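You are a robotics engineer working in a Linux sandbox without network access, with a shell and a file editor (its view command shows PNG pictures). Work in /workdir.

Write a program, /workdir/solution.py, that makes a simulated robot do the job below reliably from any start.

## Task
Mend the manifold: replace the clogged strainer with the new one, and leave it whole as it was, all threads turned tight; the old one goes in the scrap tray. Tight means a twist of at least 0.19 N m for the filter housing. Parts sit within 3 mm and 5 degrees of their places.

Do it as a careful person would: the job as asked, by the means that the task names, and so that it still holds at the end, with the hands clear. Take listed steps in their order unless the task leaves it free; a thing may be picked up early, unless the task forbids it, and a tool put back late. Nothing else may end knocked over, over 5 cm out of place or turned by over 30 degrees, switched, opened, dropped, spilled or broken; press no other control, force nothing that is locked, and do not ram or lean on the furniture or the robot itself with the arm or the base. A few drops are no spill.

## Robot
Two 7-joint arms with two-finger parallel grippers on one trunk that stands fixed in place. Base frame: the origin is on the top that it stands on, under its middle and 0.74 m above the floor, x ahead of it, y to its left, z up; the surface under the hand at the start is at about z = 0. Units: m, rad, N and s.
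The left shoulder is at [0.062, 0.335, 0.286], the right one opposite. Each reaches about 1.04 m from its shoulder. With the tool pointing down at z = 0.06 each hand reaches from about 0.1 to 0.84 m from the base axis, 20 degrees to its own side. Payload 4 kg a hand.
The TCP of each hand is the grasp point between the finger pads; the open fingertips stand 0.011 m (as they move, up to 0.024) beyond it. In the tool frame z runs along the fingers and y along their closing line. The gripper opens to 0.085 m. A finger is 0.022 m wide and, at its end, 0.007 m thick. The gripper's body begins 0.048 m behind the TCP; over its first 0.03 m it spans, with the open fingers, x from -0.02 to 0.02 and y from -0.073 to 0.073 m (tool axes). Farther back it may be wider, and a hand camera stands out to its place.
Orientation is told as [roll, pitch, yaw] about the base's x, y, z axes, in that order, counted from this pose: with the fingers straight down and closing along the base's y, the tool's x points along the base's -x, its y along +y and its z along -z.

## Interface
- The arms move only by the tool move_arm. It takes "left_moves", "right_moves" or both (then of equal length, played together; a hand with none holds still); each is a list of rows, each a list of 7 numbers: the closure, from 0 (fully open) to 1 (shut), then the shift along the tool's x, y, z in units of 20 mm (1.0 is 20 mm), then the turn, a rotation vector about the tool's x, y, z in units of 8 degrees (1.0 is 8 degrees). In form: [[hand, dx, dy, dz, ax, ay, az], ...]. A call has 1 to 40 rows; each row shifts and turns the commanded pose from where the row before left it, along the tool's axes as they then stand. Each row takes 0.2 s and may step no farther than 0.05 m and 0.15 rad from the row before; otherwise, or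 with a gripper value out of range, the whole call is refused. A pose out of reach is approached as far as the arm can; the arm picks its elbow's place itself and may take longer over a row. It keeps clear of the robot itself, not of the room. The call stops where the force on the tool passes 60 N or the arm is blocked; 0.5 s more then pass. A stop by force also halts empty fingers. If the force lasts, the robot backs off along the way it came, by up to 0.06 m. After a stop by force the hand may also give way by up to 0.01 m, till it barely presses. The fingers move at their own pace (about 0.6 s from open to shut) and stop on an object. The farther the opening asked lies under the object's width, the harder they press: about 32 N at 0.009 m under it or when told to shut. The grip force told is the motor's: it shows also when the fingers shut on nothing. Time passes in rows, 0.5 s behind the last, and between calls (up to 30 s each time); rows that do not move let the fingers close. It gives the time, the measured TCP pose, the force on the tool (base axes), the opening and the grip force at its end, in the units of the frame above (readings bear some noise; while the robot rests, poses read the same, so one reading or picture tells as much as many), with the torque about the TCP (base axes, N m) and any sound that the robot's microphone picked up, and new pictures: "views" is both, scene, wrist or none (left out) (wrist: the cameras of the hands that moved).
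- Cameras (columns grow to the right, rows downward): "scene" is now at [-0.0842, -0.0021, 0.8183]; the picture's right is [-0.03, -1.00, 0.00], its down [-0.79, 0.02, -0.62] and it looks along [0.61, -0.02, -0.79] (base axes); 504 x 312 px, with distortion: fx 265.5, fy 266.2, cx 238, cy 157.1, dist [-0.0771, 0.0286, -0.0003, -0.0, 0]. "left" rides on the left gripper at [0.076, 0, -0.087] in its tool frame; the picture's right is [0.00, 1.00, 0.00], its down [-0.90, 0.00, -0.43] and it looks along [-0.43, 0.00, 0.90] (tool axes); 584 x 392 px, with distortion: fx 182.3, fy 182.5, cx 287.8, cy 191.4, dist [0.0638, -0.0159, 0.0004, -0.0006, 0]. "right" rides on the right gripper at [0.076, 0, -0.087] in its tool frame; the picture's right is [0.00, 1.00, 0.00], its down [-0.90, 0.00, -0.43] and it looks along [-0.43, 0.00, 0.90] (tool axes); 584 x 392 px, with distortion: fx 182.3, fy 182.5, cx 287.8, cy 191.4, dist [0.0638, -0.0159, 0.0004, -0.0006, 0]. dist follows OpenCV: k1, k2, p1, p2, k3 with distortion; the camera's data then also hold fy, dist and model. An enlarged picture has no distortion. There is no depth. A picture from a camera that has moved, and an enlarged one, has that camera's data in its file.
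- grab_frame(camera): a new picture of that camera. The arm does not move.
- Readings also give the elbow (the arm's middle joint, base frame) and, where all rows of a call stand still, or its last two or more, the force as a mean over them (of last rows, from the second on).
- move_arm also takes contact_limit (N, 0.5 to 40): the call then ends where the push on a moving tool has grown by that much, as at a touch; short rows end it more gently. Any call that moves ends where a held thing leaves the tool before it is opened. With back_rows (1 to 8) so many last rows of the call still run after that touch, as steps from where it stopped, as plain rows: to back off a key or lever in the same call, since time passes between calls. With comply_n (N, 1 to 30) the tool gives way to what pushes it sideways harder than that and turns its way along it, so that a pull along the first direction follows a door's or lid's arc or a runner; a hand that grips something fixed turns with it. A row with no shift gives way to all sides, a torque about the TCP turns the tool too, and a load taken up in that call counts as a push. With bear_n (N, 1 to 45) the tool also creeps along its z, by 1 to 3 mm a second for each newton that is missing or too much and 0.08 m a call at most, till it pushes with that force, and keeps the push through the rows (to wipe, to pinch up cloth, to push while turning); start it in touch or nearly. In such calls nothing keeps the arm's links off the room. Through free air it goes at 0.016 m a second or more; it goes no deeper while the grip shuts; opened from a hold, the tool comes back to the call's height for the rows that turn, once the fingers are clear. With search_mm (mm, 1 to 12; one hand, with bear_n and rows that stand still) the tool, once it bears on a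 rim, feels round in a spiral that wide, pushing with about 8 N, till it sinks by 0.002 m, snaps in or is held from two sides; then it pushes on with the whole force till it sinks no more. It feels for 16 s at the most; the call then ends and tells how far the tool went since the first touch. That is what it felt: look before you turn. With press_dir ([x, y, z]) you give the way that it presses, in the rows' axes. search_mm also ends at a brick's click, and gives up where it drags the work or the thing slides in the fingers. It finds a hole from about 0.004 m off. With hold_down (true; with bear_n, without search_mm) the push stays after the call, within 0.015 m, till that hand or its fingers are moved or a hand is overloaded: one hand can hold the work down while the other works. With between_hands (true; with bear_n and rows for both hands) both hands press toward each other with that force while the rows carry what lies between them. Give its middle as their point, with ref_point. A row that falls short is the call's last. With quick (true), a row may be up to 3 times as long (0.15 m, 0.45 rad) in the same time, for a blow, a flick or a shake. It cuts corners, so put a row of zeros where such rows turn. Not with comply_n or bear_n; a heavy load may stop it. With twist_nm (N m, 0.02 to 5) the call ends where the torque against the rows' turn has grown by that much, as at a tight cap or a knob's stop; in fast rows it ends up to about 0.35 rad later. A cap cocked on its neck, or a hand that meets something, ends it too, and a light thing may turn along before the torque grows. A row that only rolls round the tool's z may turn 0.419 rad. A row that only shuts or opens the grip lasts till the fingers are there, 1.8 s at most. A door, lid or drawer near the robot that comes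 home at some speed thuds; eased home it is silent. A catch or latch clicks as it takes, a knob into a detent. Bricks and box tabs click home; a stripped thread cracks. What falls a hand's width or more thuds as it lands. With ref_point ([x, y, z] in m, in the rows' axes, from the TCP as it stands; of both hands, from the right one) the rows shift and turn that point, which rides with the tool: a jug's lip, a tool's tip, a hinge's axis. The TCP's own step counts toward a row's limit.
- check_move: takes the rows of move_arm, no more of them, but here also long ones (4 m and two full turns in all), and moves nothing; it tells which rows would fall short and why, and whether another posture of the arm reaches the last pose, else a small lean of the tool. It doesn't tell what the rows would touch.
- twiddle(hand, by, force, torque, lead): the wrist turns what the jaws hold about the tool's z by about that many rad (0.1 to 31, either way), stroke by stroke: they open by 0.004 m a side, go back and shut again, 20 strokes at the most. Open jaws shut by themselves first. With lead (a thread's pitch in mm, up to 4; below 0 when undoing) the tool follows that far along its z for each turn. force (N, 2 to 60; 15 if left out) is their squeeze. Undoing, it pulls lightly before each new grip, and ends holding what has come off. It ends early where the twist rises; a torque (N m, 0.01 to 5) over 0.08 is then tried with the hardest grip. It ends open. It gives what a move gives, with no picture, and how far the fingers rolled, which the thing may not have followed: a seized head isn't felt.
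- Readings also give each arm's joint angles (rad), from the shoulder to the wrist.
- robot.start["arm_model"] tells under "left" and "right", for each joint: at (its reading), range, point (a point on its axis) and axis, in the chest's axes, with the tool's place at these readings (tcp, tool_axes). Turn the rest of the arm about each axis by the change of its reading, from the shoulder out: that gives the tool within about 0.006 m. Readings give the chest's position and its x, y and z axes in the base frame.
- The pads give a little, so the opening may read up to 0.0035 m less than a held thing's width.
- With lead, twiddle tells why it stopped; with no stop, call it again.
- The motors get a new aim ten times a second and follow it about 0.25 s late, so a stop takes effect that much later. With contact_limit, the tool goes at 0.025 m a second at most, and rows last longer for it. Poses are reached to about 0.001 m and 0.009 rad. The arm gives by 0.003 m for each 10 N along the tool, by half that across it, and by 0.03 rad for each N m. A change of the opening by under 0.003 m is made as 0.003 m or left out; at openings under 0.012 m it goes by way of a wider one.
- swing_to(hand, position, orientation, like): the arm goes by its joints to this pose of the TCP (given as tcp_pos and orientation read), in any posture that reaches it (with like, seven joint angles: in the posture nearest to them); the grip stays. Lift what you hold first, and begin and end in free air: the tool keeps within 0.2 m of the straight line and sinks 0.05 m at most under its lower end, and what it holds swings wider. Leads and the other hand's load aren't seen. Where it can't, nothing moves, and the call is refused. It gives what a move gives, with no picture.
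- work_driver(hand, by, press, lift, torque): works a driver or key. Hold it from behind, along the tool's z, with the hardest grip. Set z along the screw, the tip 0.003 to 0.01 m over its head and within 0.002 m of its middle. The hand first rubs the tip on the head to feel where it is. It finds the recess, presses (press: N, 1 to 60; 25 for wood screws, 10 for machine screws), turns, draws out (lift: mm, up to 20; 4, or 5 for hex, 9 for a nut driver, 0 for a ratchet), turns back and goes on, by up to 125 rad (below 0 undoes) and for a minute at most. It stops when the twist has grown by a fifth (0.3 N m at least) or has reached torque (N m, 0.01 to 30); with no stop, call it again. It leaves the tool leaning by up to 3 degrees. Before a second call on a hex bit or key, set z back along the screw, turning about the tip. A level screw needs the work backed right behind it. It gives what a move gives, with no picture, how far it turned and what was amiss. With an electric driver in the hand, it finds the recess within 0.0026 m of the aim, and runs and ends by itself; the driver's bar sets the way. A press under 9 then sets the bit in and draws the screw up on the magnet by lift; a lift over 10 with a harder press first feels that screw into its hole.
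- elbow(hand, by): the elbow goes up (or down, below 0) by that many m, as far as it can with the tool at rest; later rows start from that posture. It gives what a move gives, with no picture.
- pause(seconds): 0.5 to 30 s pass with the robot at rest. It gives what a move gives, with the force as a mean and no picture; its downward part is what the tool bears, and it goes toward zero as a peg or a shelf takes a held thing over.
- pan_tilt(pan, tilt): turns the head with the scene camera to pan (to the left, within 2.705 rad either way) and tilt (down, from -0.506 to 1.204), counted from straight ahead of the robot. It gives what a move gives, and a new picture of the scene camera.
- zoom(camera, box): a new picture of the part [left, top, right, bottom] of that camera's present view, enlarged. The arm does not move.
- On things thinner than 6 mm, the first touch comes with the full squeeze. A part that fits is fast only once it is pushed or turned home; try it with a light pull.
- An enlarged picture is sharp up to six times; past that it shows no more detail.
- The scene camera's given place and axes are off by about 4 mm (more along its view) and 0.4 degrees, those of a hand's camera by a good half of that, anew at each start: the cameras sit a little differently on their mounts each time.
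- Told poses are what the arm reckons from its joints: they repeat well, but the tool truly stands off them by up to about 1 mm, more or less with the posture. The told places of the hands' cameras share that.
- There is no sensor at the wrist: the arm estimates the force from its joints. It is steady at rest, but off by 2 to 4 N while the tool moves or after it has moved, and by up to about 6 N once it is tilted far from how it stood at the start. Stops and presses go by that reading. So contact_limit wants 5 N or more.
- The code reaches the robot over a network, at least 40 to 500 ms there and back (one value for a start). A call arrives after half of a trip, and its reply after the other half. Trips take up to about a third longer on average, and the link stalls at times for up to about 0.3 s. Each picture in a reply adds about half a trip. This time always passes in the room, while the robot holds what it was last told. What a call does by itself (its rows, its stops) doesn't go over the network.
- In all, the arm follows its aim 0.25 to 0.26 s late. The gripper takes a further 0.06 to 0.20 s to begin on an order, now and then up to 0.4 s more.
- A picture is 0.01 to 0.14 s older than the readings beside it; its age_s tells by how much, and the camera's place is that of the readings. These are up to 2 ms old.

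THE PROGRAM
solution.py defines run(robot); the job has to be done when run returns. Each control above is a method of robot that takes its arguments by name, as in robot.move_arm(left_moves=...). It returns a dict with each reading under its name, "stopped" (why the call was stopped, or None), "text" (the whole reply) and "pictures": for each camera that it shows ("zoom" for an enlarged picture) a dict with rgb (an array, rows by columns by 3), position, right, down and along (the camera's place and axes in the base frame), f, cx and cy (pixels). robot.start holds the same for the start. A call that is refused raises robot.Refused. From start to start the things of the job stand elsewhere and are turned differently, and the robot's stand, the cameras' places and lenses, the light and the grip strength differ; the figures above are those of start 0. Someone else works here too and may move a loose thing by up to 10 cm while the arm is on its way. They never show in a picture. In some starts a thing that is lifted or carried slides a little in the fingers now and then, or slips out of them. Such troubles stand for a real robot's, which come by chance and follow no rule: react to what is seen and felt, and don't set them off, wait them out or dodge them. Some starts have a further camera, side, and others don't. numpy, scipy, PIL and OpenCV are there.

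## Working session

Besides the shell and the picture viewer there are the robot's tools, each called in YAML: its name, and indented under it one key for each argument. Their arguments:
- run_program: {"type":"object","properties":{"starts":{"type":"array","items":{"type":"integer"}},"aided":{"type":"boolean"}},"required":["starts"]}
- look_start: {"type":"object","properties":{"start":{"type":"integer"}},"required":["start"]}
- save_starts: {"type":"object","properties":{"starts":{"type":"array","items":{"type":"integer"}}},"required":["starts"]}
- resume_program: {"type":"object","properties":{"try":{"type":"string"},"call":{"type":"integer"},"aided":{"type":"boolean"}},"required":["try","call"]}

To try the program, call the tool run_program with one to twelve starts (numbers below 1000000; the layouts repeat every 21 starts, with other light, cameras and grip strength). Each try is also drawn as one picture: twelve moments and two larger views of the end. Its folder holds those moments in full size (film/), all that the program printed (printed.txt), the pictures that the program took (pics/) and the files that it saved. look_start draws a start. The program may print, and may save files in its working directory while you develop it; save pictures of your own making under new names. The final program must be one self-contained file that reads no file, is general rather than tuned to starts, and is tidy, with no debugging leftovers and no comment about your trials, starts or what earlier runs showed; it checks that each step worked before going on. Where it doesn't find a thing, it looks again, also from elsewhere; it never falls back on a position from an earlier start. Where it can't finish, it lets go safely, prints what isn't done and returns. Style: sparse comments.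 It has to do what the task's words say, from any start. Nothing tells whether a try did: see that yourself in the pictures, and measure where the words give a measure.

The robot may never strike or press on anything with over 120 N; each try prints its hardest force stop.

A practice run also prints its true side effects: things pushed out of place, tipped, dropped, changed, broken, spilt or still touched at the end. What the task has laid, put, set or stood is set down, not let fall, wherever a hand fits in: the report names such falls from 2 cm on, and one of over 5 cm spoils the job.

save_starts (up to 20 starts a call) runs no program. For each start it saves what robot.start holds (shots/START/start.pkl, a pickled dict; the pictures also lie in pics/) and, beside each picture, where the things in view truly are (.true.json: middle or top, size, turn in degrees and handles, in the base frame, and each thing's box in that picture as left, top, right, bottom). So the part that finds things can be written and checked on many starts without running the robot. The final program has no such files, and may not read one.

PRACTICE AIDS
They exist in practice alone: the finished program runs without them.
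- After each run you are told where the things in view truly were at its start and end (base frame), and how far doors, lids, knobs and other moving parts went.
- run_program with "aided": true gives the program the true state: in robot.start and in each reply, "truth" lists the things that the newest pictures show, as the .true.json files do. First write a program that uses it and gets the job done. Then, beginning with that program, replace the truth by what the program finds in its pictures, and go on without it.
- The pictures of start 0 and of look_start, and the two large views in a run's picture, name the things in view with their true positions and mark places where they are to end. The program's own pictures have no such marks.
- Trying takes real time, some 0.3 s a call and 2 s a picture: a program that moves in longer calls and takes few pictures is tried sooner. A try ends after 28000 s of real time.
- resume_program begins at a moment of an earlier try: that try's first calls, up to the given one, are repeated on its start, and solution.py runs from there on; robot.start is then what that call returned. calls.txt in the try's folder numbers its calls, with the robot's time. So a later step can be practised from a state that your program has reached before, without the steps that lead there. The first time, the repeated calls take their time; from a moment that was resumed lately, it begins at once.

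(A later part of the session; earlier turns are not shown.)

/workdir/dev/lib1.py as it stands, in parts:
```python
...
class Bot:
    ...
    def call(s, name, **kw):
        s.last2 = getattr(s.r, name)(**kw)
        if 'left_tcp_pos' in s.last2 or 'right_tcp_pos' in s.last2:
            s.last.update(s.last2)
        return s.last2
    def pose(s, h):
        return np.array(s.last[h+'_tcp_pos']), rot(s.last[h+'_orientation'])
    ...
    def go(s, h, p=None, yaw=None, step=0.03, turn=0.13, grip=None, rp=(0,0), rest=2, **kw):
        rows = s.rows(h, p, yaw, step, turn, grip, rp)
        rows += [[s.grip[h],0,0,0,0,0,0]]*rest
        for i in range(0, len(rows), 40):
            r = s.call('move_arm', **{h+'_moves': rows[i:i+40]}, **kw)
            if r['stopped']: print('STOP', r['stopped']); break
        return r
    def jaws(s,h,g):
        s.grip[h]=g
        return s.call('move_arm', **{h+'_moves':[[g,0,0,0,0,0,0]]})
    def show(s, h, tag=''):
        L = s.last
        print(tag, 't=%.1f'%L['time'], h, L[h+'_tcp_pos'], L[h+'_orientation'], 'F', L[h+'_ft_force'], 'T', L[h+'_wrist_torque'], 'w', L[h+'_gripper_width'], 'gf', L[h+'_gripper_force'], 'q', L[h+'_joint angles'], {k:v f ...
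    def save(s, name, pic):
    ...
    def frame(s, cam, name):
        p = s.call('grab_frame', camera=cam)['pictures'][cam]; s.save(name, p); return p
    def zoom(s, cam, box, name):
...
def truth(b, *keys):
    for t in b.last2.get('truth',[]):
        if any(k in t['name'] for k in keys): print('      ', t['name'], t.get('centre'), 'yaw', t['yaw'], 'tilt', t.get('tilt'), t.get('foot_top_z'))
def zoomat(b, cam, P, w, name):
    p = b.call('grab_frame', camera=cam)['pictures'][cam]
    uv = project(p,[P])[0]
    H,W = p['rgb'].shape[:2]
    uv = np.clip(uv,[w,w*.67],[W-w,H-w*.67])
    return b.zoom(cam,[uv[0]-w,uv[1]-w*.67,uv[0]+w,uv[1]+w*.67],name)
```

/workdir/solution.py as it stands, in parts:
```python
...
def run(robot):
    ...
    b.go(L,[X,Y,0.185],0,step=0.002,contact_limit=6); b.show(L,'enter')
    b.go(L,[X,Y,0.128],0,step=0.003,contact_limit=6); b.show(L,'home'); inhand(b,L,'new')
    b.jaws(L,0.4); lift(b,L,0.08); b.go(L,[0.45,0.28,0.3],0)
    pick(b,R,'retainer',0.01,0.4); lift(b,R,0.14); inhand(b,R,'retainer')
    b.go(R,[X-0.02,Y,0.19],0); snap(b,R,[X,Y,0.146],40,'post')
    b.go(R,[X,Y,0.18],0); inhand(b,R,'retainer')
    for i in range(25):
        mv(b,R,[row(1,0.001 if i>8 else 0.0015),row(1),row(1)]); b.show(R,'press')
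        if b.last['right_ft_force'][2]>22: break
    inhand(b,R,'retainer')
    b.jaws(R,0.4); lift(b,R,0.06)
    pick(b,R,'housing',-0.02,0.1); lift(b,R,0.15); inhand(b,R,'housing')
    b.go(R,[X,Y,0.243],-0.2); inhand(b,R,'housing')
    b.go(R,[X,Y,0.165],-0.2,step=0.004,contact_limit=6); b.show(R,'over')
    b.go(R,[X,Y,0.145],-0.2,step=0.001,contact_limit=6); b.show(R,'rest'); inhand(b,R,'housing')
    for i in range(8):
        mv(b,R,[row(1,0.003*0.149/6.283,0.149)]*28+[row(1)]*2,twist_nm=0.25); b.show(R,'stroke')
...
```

run_program:
  starts: [0]
  aided: true

```text
start 0: the program crashed; ended at 139 s after 61 calls; force stops 0; side effects: none; picture: runs/007_start0/film.png
truly, at the start (base frame, m): new strainer middle [0.444, 0.085, 0.046], turned -51.0 degrees; filter housing middle [0.53, 0.0, 0.114], turned 90.0 degrees; manifold scrap top [0.55, -0.24, 0.022], turned 90.0 degrees; scrap tray middle [0.55, -0.24, 0.033], turned 90.0 degrees; sprayer manifold middle [0.53, 0.0, 0.082], turned 90.0 degrees; leaflet middle [0.183, -0.012, 0.133], turned 94.0 degrees; sprayer filter board middle [0.49, 0.0, 0.016], turned 90.0 degrees
truly, at the end (base frame, m): new strainer middle [0.444, 0.085, 0.046], turned -51.0 degrees; filter housing middle [0.53, 0.0, 0.123], turned -159.0 degrees; manifold scrap top [0.55, -0.24, 0.022], turned 90.0 degrees; scrap tray middle [0.55, -0.24, 0.033], turned 90.0 degrees; sprayer manifold middle [0.53, 0.0, 0.082], turned 90.0 degrees; sprayer filter board middle [0.49, 0.0, 0.016], turned 90.0 degrees; leaflet middle [0.183, -0.012, 0.133], turned 94.0 degrees
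[0.5301, -0.0004, 0.1534] [0.0, 0.004, 1.908] F [0.2, -2.0, 1.9] T [0.2, 0.12, 0.0] w 0.0475 gf 31.9 q [1.176, 1.108, 1.419, 1.271, -1.082, 1.573, -1.175] {}
stroke t=116.5 right [0.5305, -0.0002, 0.1559] [-0.002, -0.002, -0.201] F [-1.9, -1.0, -1.0] T [0.17, -0.2, -0.1] w 0.0475 gf 31.8 q [0.923, 0.803, 0.625, 1.257, -0.463, 1.222, 2.649] {}
pull t=118.4 right [0.5307, -0.0004, 0.1584] [-0.002, -0.003, -0.201] F [0.3, -0.5, -1.4] T [-0.02, 0.06, -0.16] w 0.0475 gf 31.6 q [0.925, 0.801, 0.625, 1.253, -0.459, 1.227, 2.646] {}
       filter housing [0.531, -0.001, 0.128] yaw -153.0 tilt 1 [0.079, 0.176]
       sprayer manifold [0.53, 0.0, 0.082] yaw 90.0 tilt 0 [0.018, 0.146]
STOP stopped in row 8 (right hand): the held thing left the tool; the commanded pose is now the measured one
lift t=121.3 right [0.53, 0.0004, 0.2259] [0.0, -0.002, -0.199] F [-0.3, 1.7, 1.4] T [-0.33, -0.04, -0.07] w 0.0 gf 24.1 q [0.918, 0.742, 0.648, 1.133, -0.426, 1.395, 2.611] {'stopped': 'stopped in row 8 (right hand): the held thing left the tool; the commanded pose is now the measured one'}
held t=121.3 right [0.53, 0.0004, 0.2259] [0.0, -0.002, -0.199] F [-0.3, 1.7, 1.4] T [-0.33, -0.04, -0.07] w 0.0 gf 24.1 q [0.918, 0.742, 0.648, 1.133, -0.426, 1.395, 2.611] {'4.90 times; it has an f, cx and cy of its own': ''}
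       filter housing [0.53, 0.0, 0.123] yaw -159.0 tilt 0 [0.075, 0.171]
carry t=125.4 right [0.4199, -0.1899, 0.2449] [0.0, -0.003, 0.0] F [-2.3, -0.6, -0.2] T [0.03, -0.21, 0.06] w 0.0 gf 24.8 q [0.918, 0.281, 0.705, 1.799, -0.201, 1.131, 2.995] {}
low t=127.7 right [0.4195, -0.1904, 0.1062] [-0.002, 0.002, 0.002] F [-0.4, 1.1, 2.6] T [-0.19, -0.09, -0.02] w 0.0 gf 25.7 q [0.48, 0.468, 0.154, 2.004, -0.11, 0.679, 2.885] {}
down t=131.6 right [0.4196, -0.1899, 0.0878] [0.0, 0.002, 0.002] F [-0.5, -0.6, 3.1] T [0.08, -0.05, 0.13] w 0.0 gf 25.6 q [0.386, 0.506, 0.024, 2.018, -0.019, 0.62, 2.796] {}
Traceback (most recent call last):
  File "solution.py", line 127, in run
    pick(b,R,'retainer',0.01,0.4); lift(b,R,0.025,0.004); inhand(b,R,'retainer')
    ~~~~^^^^^^^^^^^^^^^^^^^^^^^^^
  File "solution.py", line 90, in pick
    t=T(b,name); c=t['centre']; top=t['foot_top_z'][1]
                   ~^^^^^^^^^^
TypeError: 'NoneType' object is not subscriptable
```

```bash
cd /workdir/runs/007_start0 && sed -e 's/ q \[[^]]*\]//' printed.txt | cut -c1-200
```

```text
 t=19.4 right [0.5298, -0.0009, 0.1427] [0.001, 0.002, 1.883] F [-2.1, 1.8, 2.1] T [-0.36, -0.36, 0.0] w 0.072 gf 0.0 {}
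shut t=21.4 right [0.5301, -0.0008, 0.1428] [0.0, 0.002, 1.883] F [-2.0, 2.5, 2.0] T [-0.46, -0.37, 0.01] w 0.0475 gf 31.9 {}
break t=22.5 right [0.5301, -0.0008, 0.1428] [0.0, 0.002, 1.89] F [-1.8, 2.1, 1.6] T [-0.34, -0.29, -0.37] w 0.0475 gf 30.9 {}
break t=23.6 right [0.5302, -0.0008, 0.1428] [0.0, 0.002, 1.912] F [-0.8, 1.5, 3.2] T [-0.27, -0.11, -0.38] w 0.0475 gf 31.6 {}
break t=24.7 right [0.5302, -0.0008, 0.1428] [0.0, 0.002, 1.932] F [0.8, 0.8, 2.9] T [-0.15, 0.12, -0.42] w 0.0475 gf 31.5 {}
break t=25.8 right [0.5302, -0.0008, 0.1429] [0.0, 0.002, 1.953] F [0.3, -0.3, 3.5] T [0.02, 0.03, -0.42] w 0.0475 gf 31.1 {}
break t=26.9 right [0.5302, -0.0007, 0.1429] [0.0, 0.001, 1.969] F [-0.4, 0.4, 2.6] T [-0.1, -0.05, -0.46] w 0.0475 gf 31.4 {}
break t=28.0 right [0.5302, -0.0007, 0.1429] [-0.001, 0.002, 1.99] F [-0.3, 2.2, 3.6] T [-0.32, -0.01, -0.41] w 0.0475 gf 31.5 {}
break t=29.1 right [0.5303, -0.0007, 0.1429] [0.0, 0.002, 2.012] F [-0.9, 0.5, 4.3] T [-0.13, 0.02, -0.38] w 0.0475 gf 31.8 {}
break t=30.2 right [0.5303, -0.0007, 0.1429] [0.0, 0.002, 2.034] F [-1.9, 1.3, 4.8] T [-0.24, -0.13, -0.42] w 0.0475 gf 31.8 {}
stroke t=36.9 right [0.5289, 0.0006, 0.1445] [0.0, -0.002, -0.212] F [-2.8, 1.0, 1.8] T [0.4, 0.06, -0.13] w 0.0475 gf 31.4 {}
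pull t=38.8 right [0.5289, 0.0006, 0.1445] [0.0, -0.002, -0.212] F [-1.6, 2.3, -3.1] T [0.43, 0.01, -0.11] w 0.0475 gf 31.7 {}
       filter housing [0.53, 0.0, 0.116] yaw -30.0 tilt 0 [0.068, 0.164]
       sprayer manifold [0.53, 0.0, 0.082] yaw 90.0 tilt 0 [0.018, 0.146]
back t=47.2 right [0.53, -0.0006, 0.1448] [0.0, 0.007, 1.896] F [-1.2, -1.2, 2.9] T [0.12, -0.21, -0.03] w 0.0684 gf 0.0 {}
shut t=49.2 right [0.5303, -0.0008, 0.145] [0.002, 0.007, 1.897] F [-0.2, -0.5, 1.8] T [-0.03, -0.09, -0.04] w 0.048 gf 31.5 {}
stroke t=56.1 right [0.5289, 0.0003, 0.1469] [0.0, 0.0, -0.204] F [-2.2, 2.7, 0.2] T [0.04, -0.13, -0.11] w 0.048 gf 32.0 {}
pull t=58.0 right [0.529, 0.0002, 0.1469] [0.0, 0.0, -0.204] F [-0.7, 4.0, -4.7] T [0.07, -0.17, -0.1] w 0.048 gf 32.2 {}
       filter housing [0.53, 0.0, 0.118] yaw -150.0 tilt 0 [0.07, 0.166]
       sprayer manifold [0.53, 0.0, 0.082] yaw 90.0 tilt 0 [0.018, 0.146]
back t=66.4 right [0.5304, -0.0005, 0.1472] [-0.002, 0.005, 1.904] F [-2.2, -0.8, 2.9] T [0.12, -0.17, 0.09] w 0.0684 gf 0.1 {}
shut t=68.4 right [0.5303, -0.0006, 0.1475] [0.0, 0.005, 1.904] F [-2.6, -0.1, 2.2] T [0.05, -0.25, 0.09] w 0.0473 gf 31.5 {}
stroke t=75.3 right [0.529, -0.0, 0.1494] [0.002, -0.002, -0.201] F [-1.8, 1.8, -0.2] T [0.11, 0.06, -0.05] w 0.0473 gf 31.0 {}
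pull t=77.2 right [0.529, -0.0001, 0.1494] [0.002, -0.002, -0.201] F [-0.1, 3.0, -5.3] T [0.15, 0.04, -0.02] w 0.0473 gf 31.6 {}
       filter housing [0.53, 0.0, 0.12] yaw 89.0 tilt 0 [0.072, 0.168]
       sprayer manifold [0.53, 0.0, 0.082] yaw 90.0 tilt 0 [0.018, 0.146]
back t=86.8 right [0.5303, -0.0005, 0.1498] [-0.002, 0.005, 1.906] F [-0.4, 1.1, 2.2] T [-0.2, -0.04, -0.08] w 0.0689 gf 0.2 {}
shut t=88.8 right [0.53, -0.0004, 0.1506] [0.0, 0.005, 1.906] F [-1.3, 1.1, 2.3] T [-0.21, -0.12, -0.13] w 0.048 gf 31.8 {}
stroke t=95.7 right [0.5298, -0.0, 0.1525] [0.0, 0.0, -0.202] F [-5.3, -0.8, -0.8] T [0.22, -0.44, -0.06] w 0.048 gf 32.2 {}
pull t=97.6 right [0.5298, -0.0, 0.1525] [0.0, 0.0, -0.204] F [-5.2, -0.5, -7.8] T [0.26, -0.45, -0.05] w 0.048 gf 31.3 {}
       filter housing [0.53, 0.0, 0.122] yaw -32.0 tilt 0 [0.074, 0.17]
       sprayer manifold [0.53, 0.0, 0.082] yaw 90.0 tilt 0 [0.018, 0.146]
back t=107.6 right [0.5302, -0.0004, 0.1532] [-0.002, 0.004, 1.906] F [-0.2, -2.2, 2.7] T [0.24, 0.09, -0.04] w 0.0684 gf 0.1 {}
shut t=109.6 right [0.5301, -0.0004, 0.1534] [0.0, 0.004, 1.908] F [0.2, -2.0, 1.9] T [0.2, 0.12, 0.0] w 0.0475 gf 31.9 {}
stroke t=116.5 right [0.5305, -0.0002, 0.1559] [-0.002, -0.002, -0.201] F [-1.9, -1.0, -1.0] T [0.17, -0.2, -0.1] w 0.0475 gf 31.8 {}
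pull t=118.4 right [0.5307, -0.0004, 0.1584] [-0.002, -0.003, -0.201] F [0.3, -0.5, -1.4] T [-0.02, 0.06, -0.16] w 0.0475 gf 31.6 {}
       filter housing [0.531, -0.001, 0.128] yaw -153.0 tilt 1 [0.079, 0.176]
       sprayer manifold [0.53, 0.0, 0.082] yaw 90.0 tilt 0 [0.018, 0.146]
STOP stopped in row 8 (right hand): the held thing left the tool; the commanded pose is now the measured one
lift t=121.3 right [0.53, 0.0004, 0.2259] [0.0, -0.002, -0.199] F [-0.3, 1.7, 1.4] T [-0.33, -0.04, -0.07] w 0.0 gf 24.1 {'stopped': 'stopped in row 8 (right hand): the held thing left the tool; the c
held t=121.3 right [0.53, 0.0004, 0.2259] [0.0, -0.002, -0.199] F [-0.3, 1.7, 1.4] T [-0.33, -0.04, -0.07] w 0.0 gf 24.1 {'4.90 times; it has an f, cx and cy of its own': ''}
       filter housing [0.53, 0.0, 0.123] yaw -159.0 tilt 0 [0.075, 0.171]
carry t=125.4 right [0.4199, -0.1899, 0.2449] [0.0, -0.003, 0.0] F [-2.3, -0.6, -0.2] T [0.03, -0.21, 0.06] w 0.0 gf 24.8 {}
low t=127.7 right [0.4195, -0.1904, 0.1062] [-0.002, 0.002, 0.002] F [-0.4, 1.1, 2.6] T [-0.19, -0.09, -0.02] w 0.0 gf 25.7 {}
down t=131.6 right [0.4196, -0.1899, 0.0878] [0.0, 0.002, 0.002] F [-0.5, -0.6, 3.1] T [0.08, -0.05, 0.13] w 0.0 gf 25.6 {}
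Traceback (most recent call last):
  File "solution.py", line 127, in run
    pick(b,R,'retainer',0.01,0.4); lift(b,R,0.025,0.004); inhand(b,R,'retainer')
    ~~~~^^^^^^^^^^^^^^^^^^^^^^^^^
  File "solution.py", line 90, in pick
    t=T(b,name); c=t['centre']; top=t['foot_top_z'][1]
                   ~^^^^^^^^^^
TypeError: 'NoneType' object is not subscriptable
```

```bash
cd /workdir && cat > dev/aided2.py <<'EOF'
KEYS=('retainer','clogged','sprayer man','housing','new','tray')
class Lost(Exception): pass
def T(b,name,cams=('scene','left','right')):
    for c in cams:
        b.call('grab_frame',camera=c)
        for t in b.last2.get('truth',[]):
            if name in t['name']: return t
def snap(b,h,P,w,name):
    b.n+=1
    zoomat(b,h,P,w,'%02d_%s'%(b.n,name.replace(' ','_')))
def row(g,dz=0,az=0): return [g,0,0,dz/0.02,0,0,az/np.radians(8)]
def mv(b,h,rows,**kw): return b.call('move_arm',**{h+'_moves':rows},**kw)
def cgo(b,h,*a,**k):
    p0=b.pose(h)[0]
    b.go(h,*a,**k)
    if b.last[h+'_gripper_width']<0.015 or 'left the tool' in str(b.last['stopped']):
        b.show(h,'EVENT LOST from %s to %s'%(p0,a[0])); raise Lost()
    if b.last2.get('heard'): b.show(h,'heard')
def lift(b,h,dz,step=0.01):
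    p=b.pose(h)[0]; cgo(b,h,p+[0,0,dz],None,step=step)
def setdown(b,h,xy,z,zc,open_,name):
    cgo(b,h,[*xy,zc],0)
    cgo(b,h,[*xy,z+0.015],0); inhand(b,h,name)
    cgo(b,h,[*xy,z-0.008],0,step=0.002,contact_limit=5); b.show(h,'down')
    b.jaws(h,open_); b.go(h,[*xy,0.22],0)
def pick(b,h,name,dz,open_):
    b.go(h,b.pose(h)[0]*[1,1,0]+[0,0,0.23],None,grip=open_)
    t=T(b,name); c=t['centre']; top=t['foot_top_z'][1]
    b.go(h,[c[0],c[1],0.23],0,grip=open_)
    if 25<t['tilt']: 
        snap(b,h,c,50,'fallen_'+name); print('EVENT fallen',t); raise SystemExit
    for i in range(3):
        b.go(h,[c[0],c[1],top+0.05],0,grip=open_)
        snap(b,h,[c[0],c[1],top-0.02],50,'pre_'+name)
        t2=T(b,name,(h,'scene'))
        if np.linalg.norm(np.subtract(c,t2['centre']))<0.003: break
        print('EVENT moved',t,t2); c=t2['centre']
    b.go(h,[c[0],c[1],top+dz],0,step=0.01); b.jaws(h,1); b.show(h,'grip '+name)
    if b.last[h+'_gripper_width']<0.015: print('EVENT empty'); raise Lost()
    inhand(b,h,name)
def inhand(b,h,name):
    p=b.pose(h)[0]; snap(b,h,p-[0,0,0.025],60,'held_'+name)
    for t in b.last2['truth']:
        if name in t['name']: print('   inhand',name,np.round((np.array(t['centre'])-p)*1000,1),'tilt',t['tilt'],'at',p)
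def retry(b,f):
    for i in range(4):
        try: return f(i)
        except Lost:
            b.call('pause',seconds=2); print(b.last2.get('heard')); b.call('grab_frame',camera='scene'); truth(b,*KEYS)
    raise SystemExit
def run(robot):
    try: job(robot)
    except SystemExit: print('gave up')
def job(robot):
    b = Bot(robot); L='left'; R='right'; X,Y=0.53,0.0
    b.go(L,[0.45,0.28,0.3],0)
    b.go(R,[X,Y,0.3],0,grip=0.15); snap(b,R,[X,Y,0.14],60,'h0hi')
    b.go(R,[X,Y,0.22],0); snap(b,R,[X,Y,0.14],60,'h0')
    b.go(R,[X,Y,0.22],-np.pi); snap(b,R,[X,Y,0.14],60,'h180')
    b.go(R,[X,Y,0.3],-np.pi); snap(b,R,[X,Y,0.14],60,'h180hi')
    A=-4.4
    def unscrew():
        z=T(b,'housing',(R,'scene'))['foot_top_z'][1]-0.02
        b.go(R,[X,Y,0.22],A,grip=0.2)
        for i in range(8):
            b.go(R,[X,Y,z],A,step=0.015,turn=0.149,grip=0.2)
            b.jaws(R,1)
            z+=0.002
            b.go(R,[X,Y,z],A+4.19,turn=0.149); z0=b.pose(R)[0][2]
            mv(b,R,[row(1,-0.001)]*3+[row(1)]*2)
            if b.pose(R)[0][2]-z0>0.0015: break
            mv(b,R,[row(1,0.001)]*3)
            b.jaws(R,0.2)
        print('off after',i+1)
    def f(i):
        if T(b,'housing')['centre'][2]<0.1: return
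        unscrew(); inhand(b,R,'housing')
        lift(b,R,0.082); inhand(b,R,'housing')
        setdown(b,R,[0.42,-0.19],0.094,0.24,0.1,'housing')
    retry(b,f)
    def f(i):
        pick(b,R,'retainer',0.01,0.4); lift(b,R,0.025,0.004); inhand(b,R,'retainer')
        setdown(b,R,[0.42,-0.08],0.0445,0.19,0.4,'retainer')
    retry(b,f)
    def f(i):
        pick(b,R,'clogged',-0.002,0.4); lift(b,R,0.078); inhand(b,R,'clogged')
        setdown(b,R,[0.55,-0.24],0.075,0.21,0.4,'clogged')
    retry(b,f)
    b.go(R,[0.47,-0.25,0.25],0)
    def f(i):
        pick(b,L,'new',-0.002,0.4); lift(b,L,0.14); inhand(b,L,'new')
        cgo(b,L,[X-0.02,Y,0.215],0); snap(b,L,[X,Y,0.146],40,'post')
        cgo(b,L,[X,Y,0.21],0); inhand(b,L,'new')
        cgo(b,L,[X,Y,0.185],0,step=0.002,contact_limit=6); b.show(L,'enter')
        cgo(b,L,[X,Y,0.128],0,step=0.003,contact_limit=6); b.show(L,'home'); inhand(b,L,'new')
        b.jaws(L,0.4); b.go(L,[X,Y,0.21],0); snap(b,L,[X,Y,0.12],50,'seated'); b.go(L,[0.45,0.28,0.3],0)
    retry(b,f)
    def f(i):
        pick(b,R,'retainer',0.01,0.4); lift(b,R,0.14); inhand(b,R,'retainer')
        cgo(b,R,[X-0.02,Y,0.19],0); snap(b,R,[X,Y,0.146],40,'post')
        cgo(b,R,[X,Y,0.18],0); inhand(b,R,'retainer')
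        cgo(b,R,[X,Y,0.165],0,step=0.002,contact_limit=6); b.show(R,'enter')
        for i in range(12):
            mv(b,R,[row(1,0.001),row(1),row(1)]); b.show(R,'press')
            if b.last['right_ft_force'][2]>22: break
        inhand(b,R,'retainer')
        b.jaws(R,0.4); b.go(R,[X,Y,0.21],0); snap(b,R,[X,Y,0.12],50,'seated')
    retry(b,f)
    def f(i):
        pick(b,R,'housing',-0.02,0.1); lift(b,R,0.15); inhand(b,R,'housing')
        cgo(b,R,[X,Y,0.243],-0.2); inhand(b,R,'housing')
        cgo(b,R,[X,Y,0.165],-0.2,step=0.004,contact_limit=6); b.show(R,'over')
        cgo(b,R,[X,Y,0.145],-0.2,step=0.001,contact_limit=6); b.show(R,'rest'); inhand(b,R,'housing')
    retry(b,f)
    z=b.pose(R)[0][2]
    for i in range(8):
        z-=0.002
        b.go(R,[X,Y,z],A,turn=0.149,twist_nm=0.25); b.show(R,'stroke')
        st=b.last['stopped']
        b.call('grab_frame',camera=R); truth(b,'housing')
        if st: break
        b.jaws(R,0.2)
        b.go(R,[X,Y,z],-0.2,turn=0.149)
        b.jaws(R,1)
    b.jaws(R,0.1); b.show(R,'open'); b.go(R,[X,Y,0.24],None)
    b.call('grab_frame',camera=R); truth(b,*KEYS)
EOF
cat dev/lib1.py dev/aided2.py > solution.py
```

```text
(no output)
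```

run_program:
  starts: [0,1,2,3]
  aided: true

```text
start 0: the program ran to its end; ended at 430 s after 223 calls; force stops 0; side effects: none; picture: runs/008_start0/film.png
truly, at the start (base frame, m): new strainer middle [0.444, 0.085, 0.046], turned -51.0 degrees; filter housing middle [0.53, 0.0, 0.114], turned 90.0 degrees; manifold scrap top [0.55, -0.24, 0.022], turned 90.0 degrees; scrap tray middle [0.55, -0.24, 0.033], turned 90.0 degrees; sprayer manifold middle [0.53, 0.0, 0.082], turned 90.0 degrees; leaflet middle [0.183, -0.012, 0.133], turned 94.0 degrees; sprayer filter board middle [0.49, 0.0, 0.016], turned 90.0 degrees
truly, at the end (base frame, m): new strainer middle [0.531, 0.0, 0.108], turned -45.0 degrees; filter retainer middle [0.53, 0.001, 0.145], turned 75.0 degrees; filter housing middle [0.53, 0.0, 0.118], turned -177.0 degrees; clogged strainer middle [0.55, -0.24, 0.05], turned 90.0 degrees; manifold scrap top [0.55, -0.24, 0.022], turned 90.0 degrees; sprayer manifold middle [0.53, 0.0, 0.082], turned 90.0 degrees; sprayer filter board middle [0.49, 0.0, 0.016], turned 90.0 degrees; scrap tray middle [0.55, -0.24, 0.033], turned 90.0 degrees; leaflet middle [0.183, -0.012, 0.133], turned 94.0 degrees
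at [ 0.4207 -0.1892  0.2435]
   inhand housing [ -0.4  -0.8 -27.8] tilt 1 at [0.5304 0.0008 0.2428]
over t=372.5 right [0.5304, 0.0004, 0.1647] [0.004, 0.0, -0.206] F [-0.4, 1.1, 0.4] T [-0.15, 0.02, 0.09] w 0.0473 gf 31.4 q [0.276, 0.85, -0.707, 1.211, 0.538, 1.26, 1.97] {}
STOP stopped in row 18 (right hand): the force on the tool changed by as much as was asked; the commanded pose now lies on the row's line, as far along as the tool got
rest t=377.0 right [0.5301, 0.0, 0.1511] [0.003, 0.002, -0.197] F [-1.4, -0.5, 0.1] T [0.19, -0.06, 0.07] w 0.0473 gf 31.5 q [0.274, 0.867, -0.702, 1.227, 0.546, 1.232, 1.97] {'stopped': "stopped in row 18 (right hand): the force on the tool changed by as much as was asked; the commanded pose now lies on the row's line, as far along as the tool got"}
   inhand housing [ -0.1   0.  -28.1] tilt 0 at [0.5301 0.     0.1511]
stroke t=387.6 right [0.5301, 0.0006, 0.1491] [0.002, -0.002, 1.885] F [-1.6, 0.5, 1.3] T [-0.03, -0.13, -0.07] w 0.0473 gf 32.2 q [0.775, 0.77, 0.323, 1.253, -0.246, 1.159, -1.696] {}
       filter housing [0.53, 0.0, 0.121] yaw -150.0 tilt 0 [0.073, 0.169]
stroke t=408.0 right [0.5302, 0.0008, 0.1465] [0.0, -0.002, 1.88] F [-1.0, -1.6, 4.2] T [0.07, 0.07, -0.03] w 0.048 gf 31.7 q [0.782, 0.771, 0.333, 1.26, -0.255, 1.15, -1.695] {}
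       filter housing [0.53, 0.0, 0.119] yaw -31.0 tilt 0 [0.071, 0.167]
STOP stopped in row 19 (right hand): the torque grew by the amount asked; the commanded pose is now the measured one
stroke t=424.6 right [0.5298, 0.0002, 0.1469] [-0.002, -0.003, -2.752] F [-1.9, 0.7, 0.0] T [-0.08, -0.14, 0.06] w 0.048 gf 32.1 q [0.572, 0.766, -0.07, 1.244, 0.051, 1.136, -0.255] {'stopped': 'stopped in row 19 (right hand): the torque grew by the amount asked; the commanded pose is now the measured one'}
       filter housing [0.53, 0.0, 0.118] yaw -177.0 tilt 0 [0.07, 0.166]
open t=426.7 right [0.5298, 0.0001, 0.1468] [-0.002, -0.005, -2.751] F [-1.5, 1.0, -0.2] T [-0.11, -0.14, 0.1] w 0.0763 gf 0.1 q [0.572, 0.766, -0.072, 1.244, 0.051, 1.136, -0.253] {}
       new strainer [0.531, 0.0, 0.108] yaw -45.0 tilt 0 [0.08, 0.135]
       filter retainer [0.53, 0.001, 0.145] yaw 75.0 tilt 0 [0.137, 0.153]
       filter housing [0.53, 0.0, 0.118] yaw -177.0 tilt 0 [0.07, 0.166]
       clogged strainer [0.55, -0.24, 0.05] yaw 90.0 tilt 0 [0.022, 0.077]
       sprayer manifold [0.53, 0.0, 0.082] yaw 90.0 tilt 0 [0.018, 0.146]
       scrap tray [0.55, -0.24, 0.033] yaw 90.0 tilt 0 [0.018, 0.048]

start 1: the program ran to its end; ended at 356 s after 198 calls; force stops 0; side effects: none; picture: runs/008_start1/film.png
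truly, at the start (base frame, m): new strainer middle [0.502, 0.15, 0.046], turned -81.0 degrees; filter housing middle [0.53, 0.0, 0.114], turned 90.0 degrees; manifold scrap top [0.55, -0.24, 0.022], turned 90.0 degrees; leaflet middle [0.183, -0.018, 0.133], turned 88.0 degrees; sprayer manifold middle [0.53, 0.0, 0.082], turned 90.0 degrees; sprayer filter board middle [0.49, 0.0, 0.016], turned 90.0 degrees; scrap tray middle [0.55, -0.24, 0.033], turned 90.0 degrees
truly, at the end (base frame, m): new strainer middle [0.531, 0.001, 0.108], turned -81.0 degrees; filter retainer middle [0.531, 0.001, 0.145], turned 90.0 degrees; filter housing middle [0.422, -0.108, 0.042], turned 179.0 degrees; clogged strainer middle [0.551, -0.24, 0.05], turned 90.0 degrees; manifold scrap top [0.55, -0.24, 0.022], turned 90.0 degrees; sprayer manifold middle [0.53, 0.0, 0.082], turned 90.0 degrees; sprayer filter board middle [0.49, 0.0, 0.016], turned 90.0 degrees; scrap tray middle [0.55, -0.24, 0.033], turned 90.0 degrees; leaflet middle [0.183, -0.018, 0.133], turned 88.0 degrees
6, 0.0007, 0.1636] [0.002, -0.002, 0.0] F [-2.8, -0.7, 10.9] T [-0.31, 0.11, 0.08] w 0.0241 gf 27.8 q [0.29, 0.845, -0.677, 1.211, 0.515, 1.251, 2.187] {}
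press t=316.5 right [0.5296, 0.0008, 0.1636] [0.002, -0.002, 0.0] F [-3.1, -1.1, 12.5] T [-0.34, 0.13, 0.08] w 0.0241 gf 27.6 q [0.29, 0.845, -0.677, 1.211, 0.515, 1.251, 2.187] {}
press t=318.0 right [0.5296, 0.0008, 0.1635] [0.002, -0.002, 0.0] F [-3.6, -1.5, 14.0] T [-0.33, 0.13, 0.08] w 0.0241 gf 27.4 q [0.29, 0.845, -0.675, 1.213, 0.515, 1.25, 2.187] {}
press t=319.6 right [0.5296, 0.0008, 0.1635] [0.002, -0.002, 0.0] F [-4.0, -1.9, 15.7] T [-0.34, 0.15, 0.08] w 0.0241 gf 27.7 q [0.29, 0.845, -0.675, 1.213, 0.517, 1.25, 2.187] {}
press t=321.1 right [0.5297, 0.0008, 0.1635] [0.001, -0.003, 0.0] F [-4.4, -2.2, 17.1] T [-0.36, 0.14, 0.08] w 0.0241 gf 28.5 q [0.29, 0.845, -0.675, 1.213, 0.517, 1.25, 2.187] {}
press t=322.6 right [0.5297, 0.0008, 0.1634] [0.001, -0.003, 0.0] F [-4.7, -2.5, 18.6] T [-0.38, 0.16, 0.08] w 0.0241 gf 27.7 q [0.29, 0.845, -0.675, 1.215, 0.517, 1.248, 2.185] {}
   inhand retainer [  1.3   0.2 -19.4] tilt 0 at [0.5297 0.0008 0.1634]
grip housing t=342.6 right [0.4208, -0.1906, 0.0938] [-0.005, 0.001, 0.0] F [-1.1, 0.0, 0.7] T [-0.1, -0.01, -0.11] w 0.0474 gf 27.8 q [-0.099, 0.602, -0.665, 1.988, 0.552, 0.74, 2.238] {}
   inhand housing [  0.2  -0.4 -27.8] tilt 0 at [ 0.4208 -0.1906  0.0938]
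STOP stopped in row 16 (right hand): the held thing left the tool; the commanded pose is now the measured one
EVENT LOST from [ 0.4208 -0.1906  0.0938] to [ 0.4208 -0.1906  0.2438] t=347.7 right [0.4204, -0.1904, 0.2438] [0.003, -0.003, 0.0] F [-1.5, 1.0, 0.6] T [-0.19, -0.02, -0.17] w 0.0 gf 17.4 q [-0.274, 0.368, -0.86, 1.765, 0.302, 1.143, 2.463] {'stopped': 'stopped in row 16 (right hand): the held thing left the tool; the commanded pose is now the measured one', 'heard': 'thud'}
None
       new strainer [0.531, 0.001, 0.108] yaw -81.0 tilt 0 [0.08, 0.135]
       filter retainer [0.531, 0.001, 0.145] yaw 90.0 tilt 0 [0.137, 0.153]
       filter housing [0.422, -0.108, 0.042] yaw 179.0 tilt 90 [0.014, 0.07]
       clogged strainer [0.551, -0.24, 0.05] yaw 90.0 tilt 0 [0.022, 0.077]
       scrap tray [0.55, -0.24, 0.033] yaw 90.0 tilt 0 [0.018, 0.048]
       sprayer manifold [0.53, 0.0, 0.082] yaw 90.0 tilt 0 [0.018, 0.146]
EVENT fallen {'name': 'filter housing', 'centre': [0.422, -0.108, 0.042], 'size': [0.048, 0.048, 0.096], 'yaw': 179.0, 'tilt': 90, 'foot_top_z': [0.014, 0.07]}
gave up

start 2: the program ran to its end; ended at 366 s after 219 calls; force stops 0; side effects: none; picture: runs/008_start2/film.png
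truly, at the start (base frame, m): new strainer middle [0.532, 0.249, 0.046], turned 96.0 degrees; filter housing middle [0.53, 0.0, 0.114], turned 90.0 degrees; manifold scrap top [0.55, -0.24, 0.022], turned 90.0 degrees; leaflet middle [0.178, -0.016, 0.133], turned 87.0 degrees; sprayer manifold middle [0.53, 0.0, 0.082], turned 90.0 degrees; sprayer filter board middle [0.49, 0.0, 0.016], turned 90.0 degrees; scrap tray middle [0.55, -0.24, 0.033], turned 90.0 degrees
truly, at the end (base frame, m): new strainer middle [0.531, 0.0, 0.108], turned 96.0 degrees; filter retainer middle [0.531, 0.0, 0.145], turned 90.0 degrees; filter housing middle [0.531, -0.001, 0.115], turned 102.0 degrees; clogged strainer middle [0.549, -0.241, 0.05], turned 91.0 degrees; manifold scrap top [0.55, -0.24, 0.022], turned 90.0 degrees; sprayer manifold middle [0.531, -0.001, 0.082], turned 90.0 degrees; sprayer filter board middle [0.49, 0.0, 0.016], turned 90.0 degrees; scrap tray middle [0.55, -0.24, 0.033], turned 90.0 degrees; leaflet middle [0.178, -0.016, 0.133], turned 87.0 degrees
0.06] w 0.0473 gf 34.2 q [0.339, 0.824, -0.546, 1.232, 0.419, 1.192, 2.051] {'stopped': "stopped in row 18 (right hand): the force on the tool changed by as much as was asked; the commanded pose now lies on the row's line, as far along as the tool got"}
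   inhand housing [  0.8  -0.2 -28.7] tilt 0 at [5.302e-01 2.000e-04 1.517e-01]
stroke t=290.0 right [0.5303, 0.0002, 0.1497] [0.004, 0.007, 1.883] F [0.0, 0.2, -0.6] T [-0.18, -0.08, 0.06] w 0.0473 gf 33.8 q [0.862, 0.791, 0.489, 1.253, -0.36, 1.189, -1.621] {}
       filter housing [0.531, 0.0, 0.121] yaw -150.0 tilt 0 [0.073, 0.169]
stroke t=308.1 right [0.5302, 0.0002, 0.1466] [0.003, -0.006, 1.887] F [1.6, -2.7, -4.3] T [0.52, 0.05, 0.05] w 0.0481 gf 33.8 q [0.852, 0.791, 0.478, 1.262, -0.368, 1.175, -1.609] {}
       filter housing [0.531, -0.001, 0.119] yaw -31.0 tilt 0 [0.071, 0.167]
stroke t=327.9 right [0.5302, 0.0006, 0.149] [0.0, 0.004, 1.887] F [0.0, 0.1, 4.6] T [-0.16, 0.16, 0.14] w 0.0481 gf 33.5 q [0.855, 0.787, 0.478, 1.257, -0.356, 1.18, -1.62] {}
       filter housing [0.531, -0.001, 0.117] yaw 89.0 tilt 0 [0.069, 0.165]
stroke t=347.4 right [0.5303, -0.0002, 0.1408] [0.0, -0.002, 1.878] F [2.1, 1.5, -3.5] T [-0.01, 0.15, -0.02] w 0.0473 gf 34.0 q [0.852, 0.794, 0.475, 1.274, -0.367, 1.157, -1.618] {}
       filter housing [0.531, -0.001, 0.115] yaw -152.0 tilt 0 [0.067, 0.163]
STOP stopped in row 14 (right hand): the torque grew by the amount asked; the commanded pose is now the measured one
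stroke t=362.5 right [0.5306, 0.0004, 0.1477] [-0.005, 0.004, -2.044] F [0.5, 2.0, 0.7] T [-0.31, -0.08, -0.22] w 0.0476 gf 34.1 q [0.543, 0.768, -0.124, 1.244, 0.089, 1.136, 0.429] {'stopped': 'stopped in row 14 (right hand): the torque grew by the amount asked; the commanded pose is now the measured one'}
       filter housing [0.531, -0.001, 0.115] yaw 102.0 tilt 0 [0.067, 0.163]
open t=363.8 right [0.5305, 0.0004, 0.1476] [-0.005, 0.003, -2.033] F [-0.2, 1.6, -0.8] T [-0.34, -0.07, 0.06] w 0.0771 gf 0.2 q [0.541, 0.768, -0.127, 1.244, 0.091, 1.136, 0.438] {}
       new strainer [0.531, 0.0, 0.108] yaw 96.0 tilt 0 [0.08, 0.135]
       filter retainer [0.531, 0.0, 0.145] yaw 90.0 tilt 0 [0.137, 0.153]
       filter housing [0.531, -0.001, 0.115] yaw 102.0 tilt 0 [0.067, 0.163]
       clogged strainer [0.549, -0.241, 0.05] yaw 91.0 tilt 0 [0.022, 0.077]
       sprayer manifold [0.531, -0.001, 0.082] yaw 90.0 tilt 0 [0.018, 0.146]
       scrap tray [0.55, -0.24, 0.033] yaw 90.0 tilt 0 [0.018, 0.048]

start 3: the program ran to its end; ended at 311 s after 193 calls; force stops 0; side effects: none; picture: runs/008_start3/film.png
truly, at the start (base frame, m): new strainer middle [0.469, 0.193, 0.046], turned 134.0 degrees; filter housing middle [0.53, 0.0, 0.114], turned 90.0 degrees; manifold scrap top [0.55, -0.24, 0.022], turned 90.0 degrees; scrap tray middle [0.55, -0.24, 0.033], turned 90.0 degrees; sprayer manifold middle [0.53, 0.0, 0.082], turned 90.0 degrees; sprayer filter board middle [0.49, 0.0, 0.016], turned 90.0 degrees; leaflet middle [0.168, 0.047, 0.133], turned 92.0 degrees
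truly, at the end (base frame, m): new strainer middle [0.53, 0.0, 0.108], turned 135.0 degrees; filter retainer middle [0.53, 0.0, 0.145], turned 90.0 degrees; filter housing middle [0.53, 0.0, 0.123], turned 113.0 degrees; clogged strainer middle [0.552, -0.24, 0.05], turned 90.0 degrees; manifold scrap top [0.55, -0.24, 0.022], turned 90.0 degrees; sprayer manifold middle [0.53, 0.0, 0.082], turned 90.0 degrees; sprayer filter board middle [0.49, 0.0, 0.016], turned 90.0 degrees; scrap tray middle [0.55, -0.24, 0.033], turned 90.0 degrees; leaflet middle [0.168, 0.047, 0.133], turned 92.0 degrees
7.8] T [-0.05, 0.31, 0.17] w 0.0241 gf 41.6 q [0.258, 0.866, -0.747, 1.211, 0.571, 1.267, 2.154] {}
   inhand retainer [ -0.7   0.4 -19.2] tilt 0 at [0.5307 0.0006 0.1632]
grip housing t=283.5 right [0.4205, -0.1905, 0.0941] [0.007, -0.002, 0.007] F [-0.7, 0.5, -0.4] T [-0.14, 0.12, -0.02] w 0.0476 gf 41.9 q [-0.155, 0.625, -0.742, 1.995, 0.609, 0.749, 2.194] {}
   inhand housing [ -0.5   0.5 -28.1] tilt 0 at [ 0.4205 -0.1905  0.0941]
   inhand housing [ -0.2  -0.4 -27.7] tilt 1 at [ 0.4202 -0.1896  0.2437]
   inhand housing [ -1.3   0.2 -28.3] tilt 1 at [ 5.303e-01 -2.000e-04  2.423e-01]
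over t=297.7 right [0.5305, -0.0004, 0.1644] [-0.005, 0.0, -0.204] F [0.2, -0.3, -1.4] T [-0.07, 0.25, -0.16] w 0.0473 gf 40.4 q [0.279, 0.855, -0.705, 1.201, 0.539, 1.272, 1.972] {}
STOP stopped in row 17 (right hand): the force on the tool changed by as much as was asked; the commanded pose now lies on the row's line, as far along as the tool got
rest t=302.0 right [0.5307, -0.0001, 0.1519] [0.0, 0.003, -0.197] F [-0.7, 1.6, -1.9] T [-0.08, -0.03, 0.01] w 0.0473 gf 39.4 q [0.274, 0.867, -0.703, 1.222, 0.546, 1.239, 1.974] {'stopped': "stopped in row 17 (right hand): the force on the tool changed by as much as was asked; the commanded pose now lies on the row's line, as far along as the tool got"}
   inhand housing [ -0.7   0.1 -28.9] tilt 0 at [ 5.307e-01 -1.000e-04  1.519e-01]
STOP stopped in row 13 (right hand): the torque grew by the amount asked; the commanded pose is now the measured one
stroke t=307.2 right [0.5296, -0.0007, 0.1512] [0.001, 0.004, -1.791] F [-0.2, 1.2, -2.6] T [-0.03, 0.0, 0.21] w 0.0473 gf 40.0 q [0.445, 0.78, -0.321, 1.244, 0.244, 1.15, 0.574] {'stopped': 'stopped in row 13 (right hand): the torque grew by the amount asked; the commanded pose is now the measured one'}
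       filter housing [0.53, 0.0, 0.123] yaw 113.0 tilt 0 [0.075, 0.171]
open t=308.9 right [0.5297, -0.0007, 0.1513] [0.001, 0.004, -1.791] F [-0.4, 1.7, -1.1] T [-0.21, -0.03, 0.21] w 0.0766 gf 0.1 q [0.443, 0.78, -0.321, 1.244, 0.244, 1.15, 0.574] {}
       new strainer [0.53, 0.0, 0.108] yaw 135.0 tilt 0 [0.08, 0.135]
       filter retainer [0.53, 0.0, 0.145] yaw 90.0 tilt 0 [0.137, 0.153]
       filter housing [0.53, 0.0, 0.123] yaw 113.0 tilt 0 [0.075, 0.171]
       clogged strainer [0.552, -0.24, 0.05] yaw 90.0 tilt 0 [0.022, 0.077]
       sprayer manifold [0.53, 0.0, 0.082] yaw 90.0 tilt 0 [0.018, 0.146]
       scrap tray [0.55, -0.24, 0.033] yaw 90.0 tilt 0 [0.018, 0.048]
```

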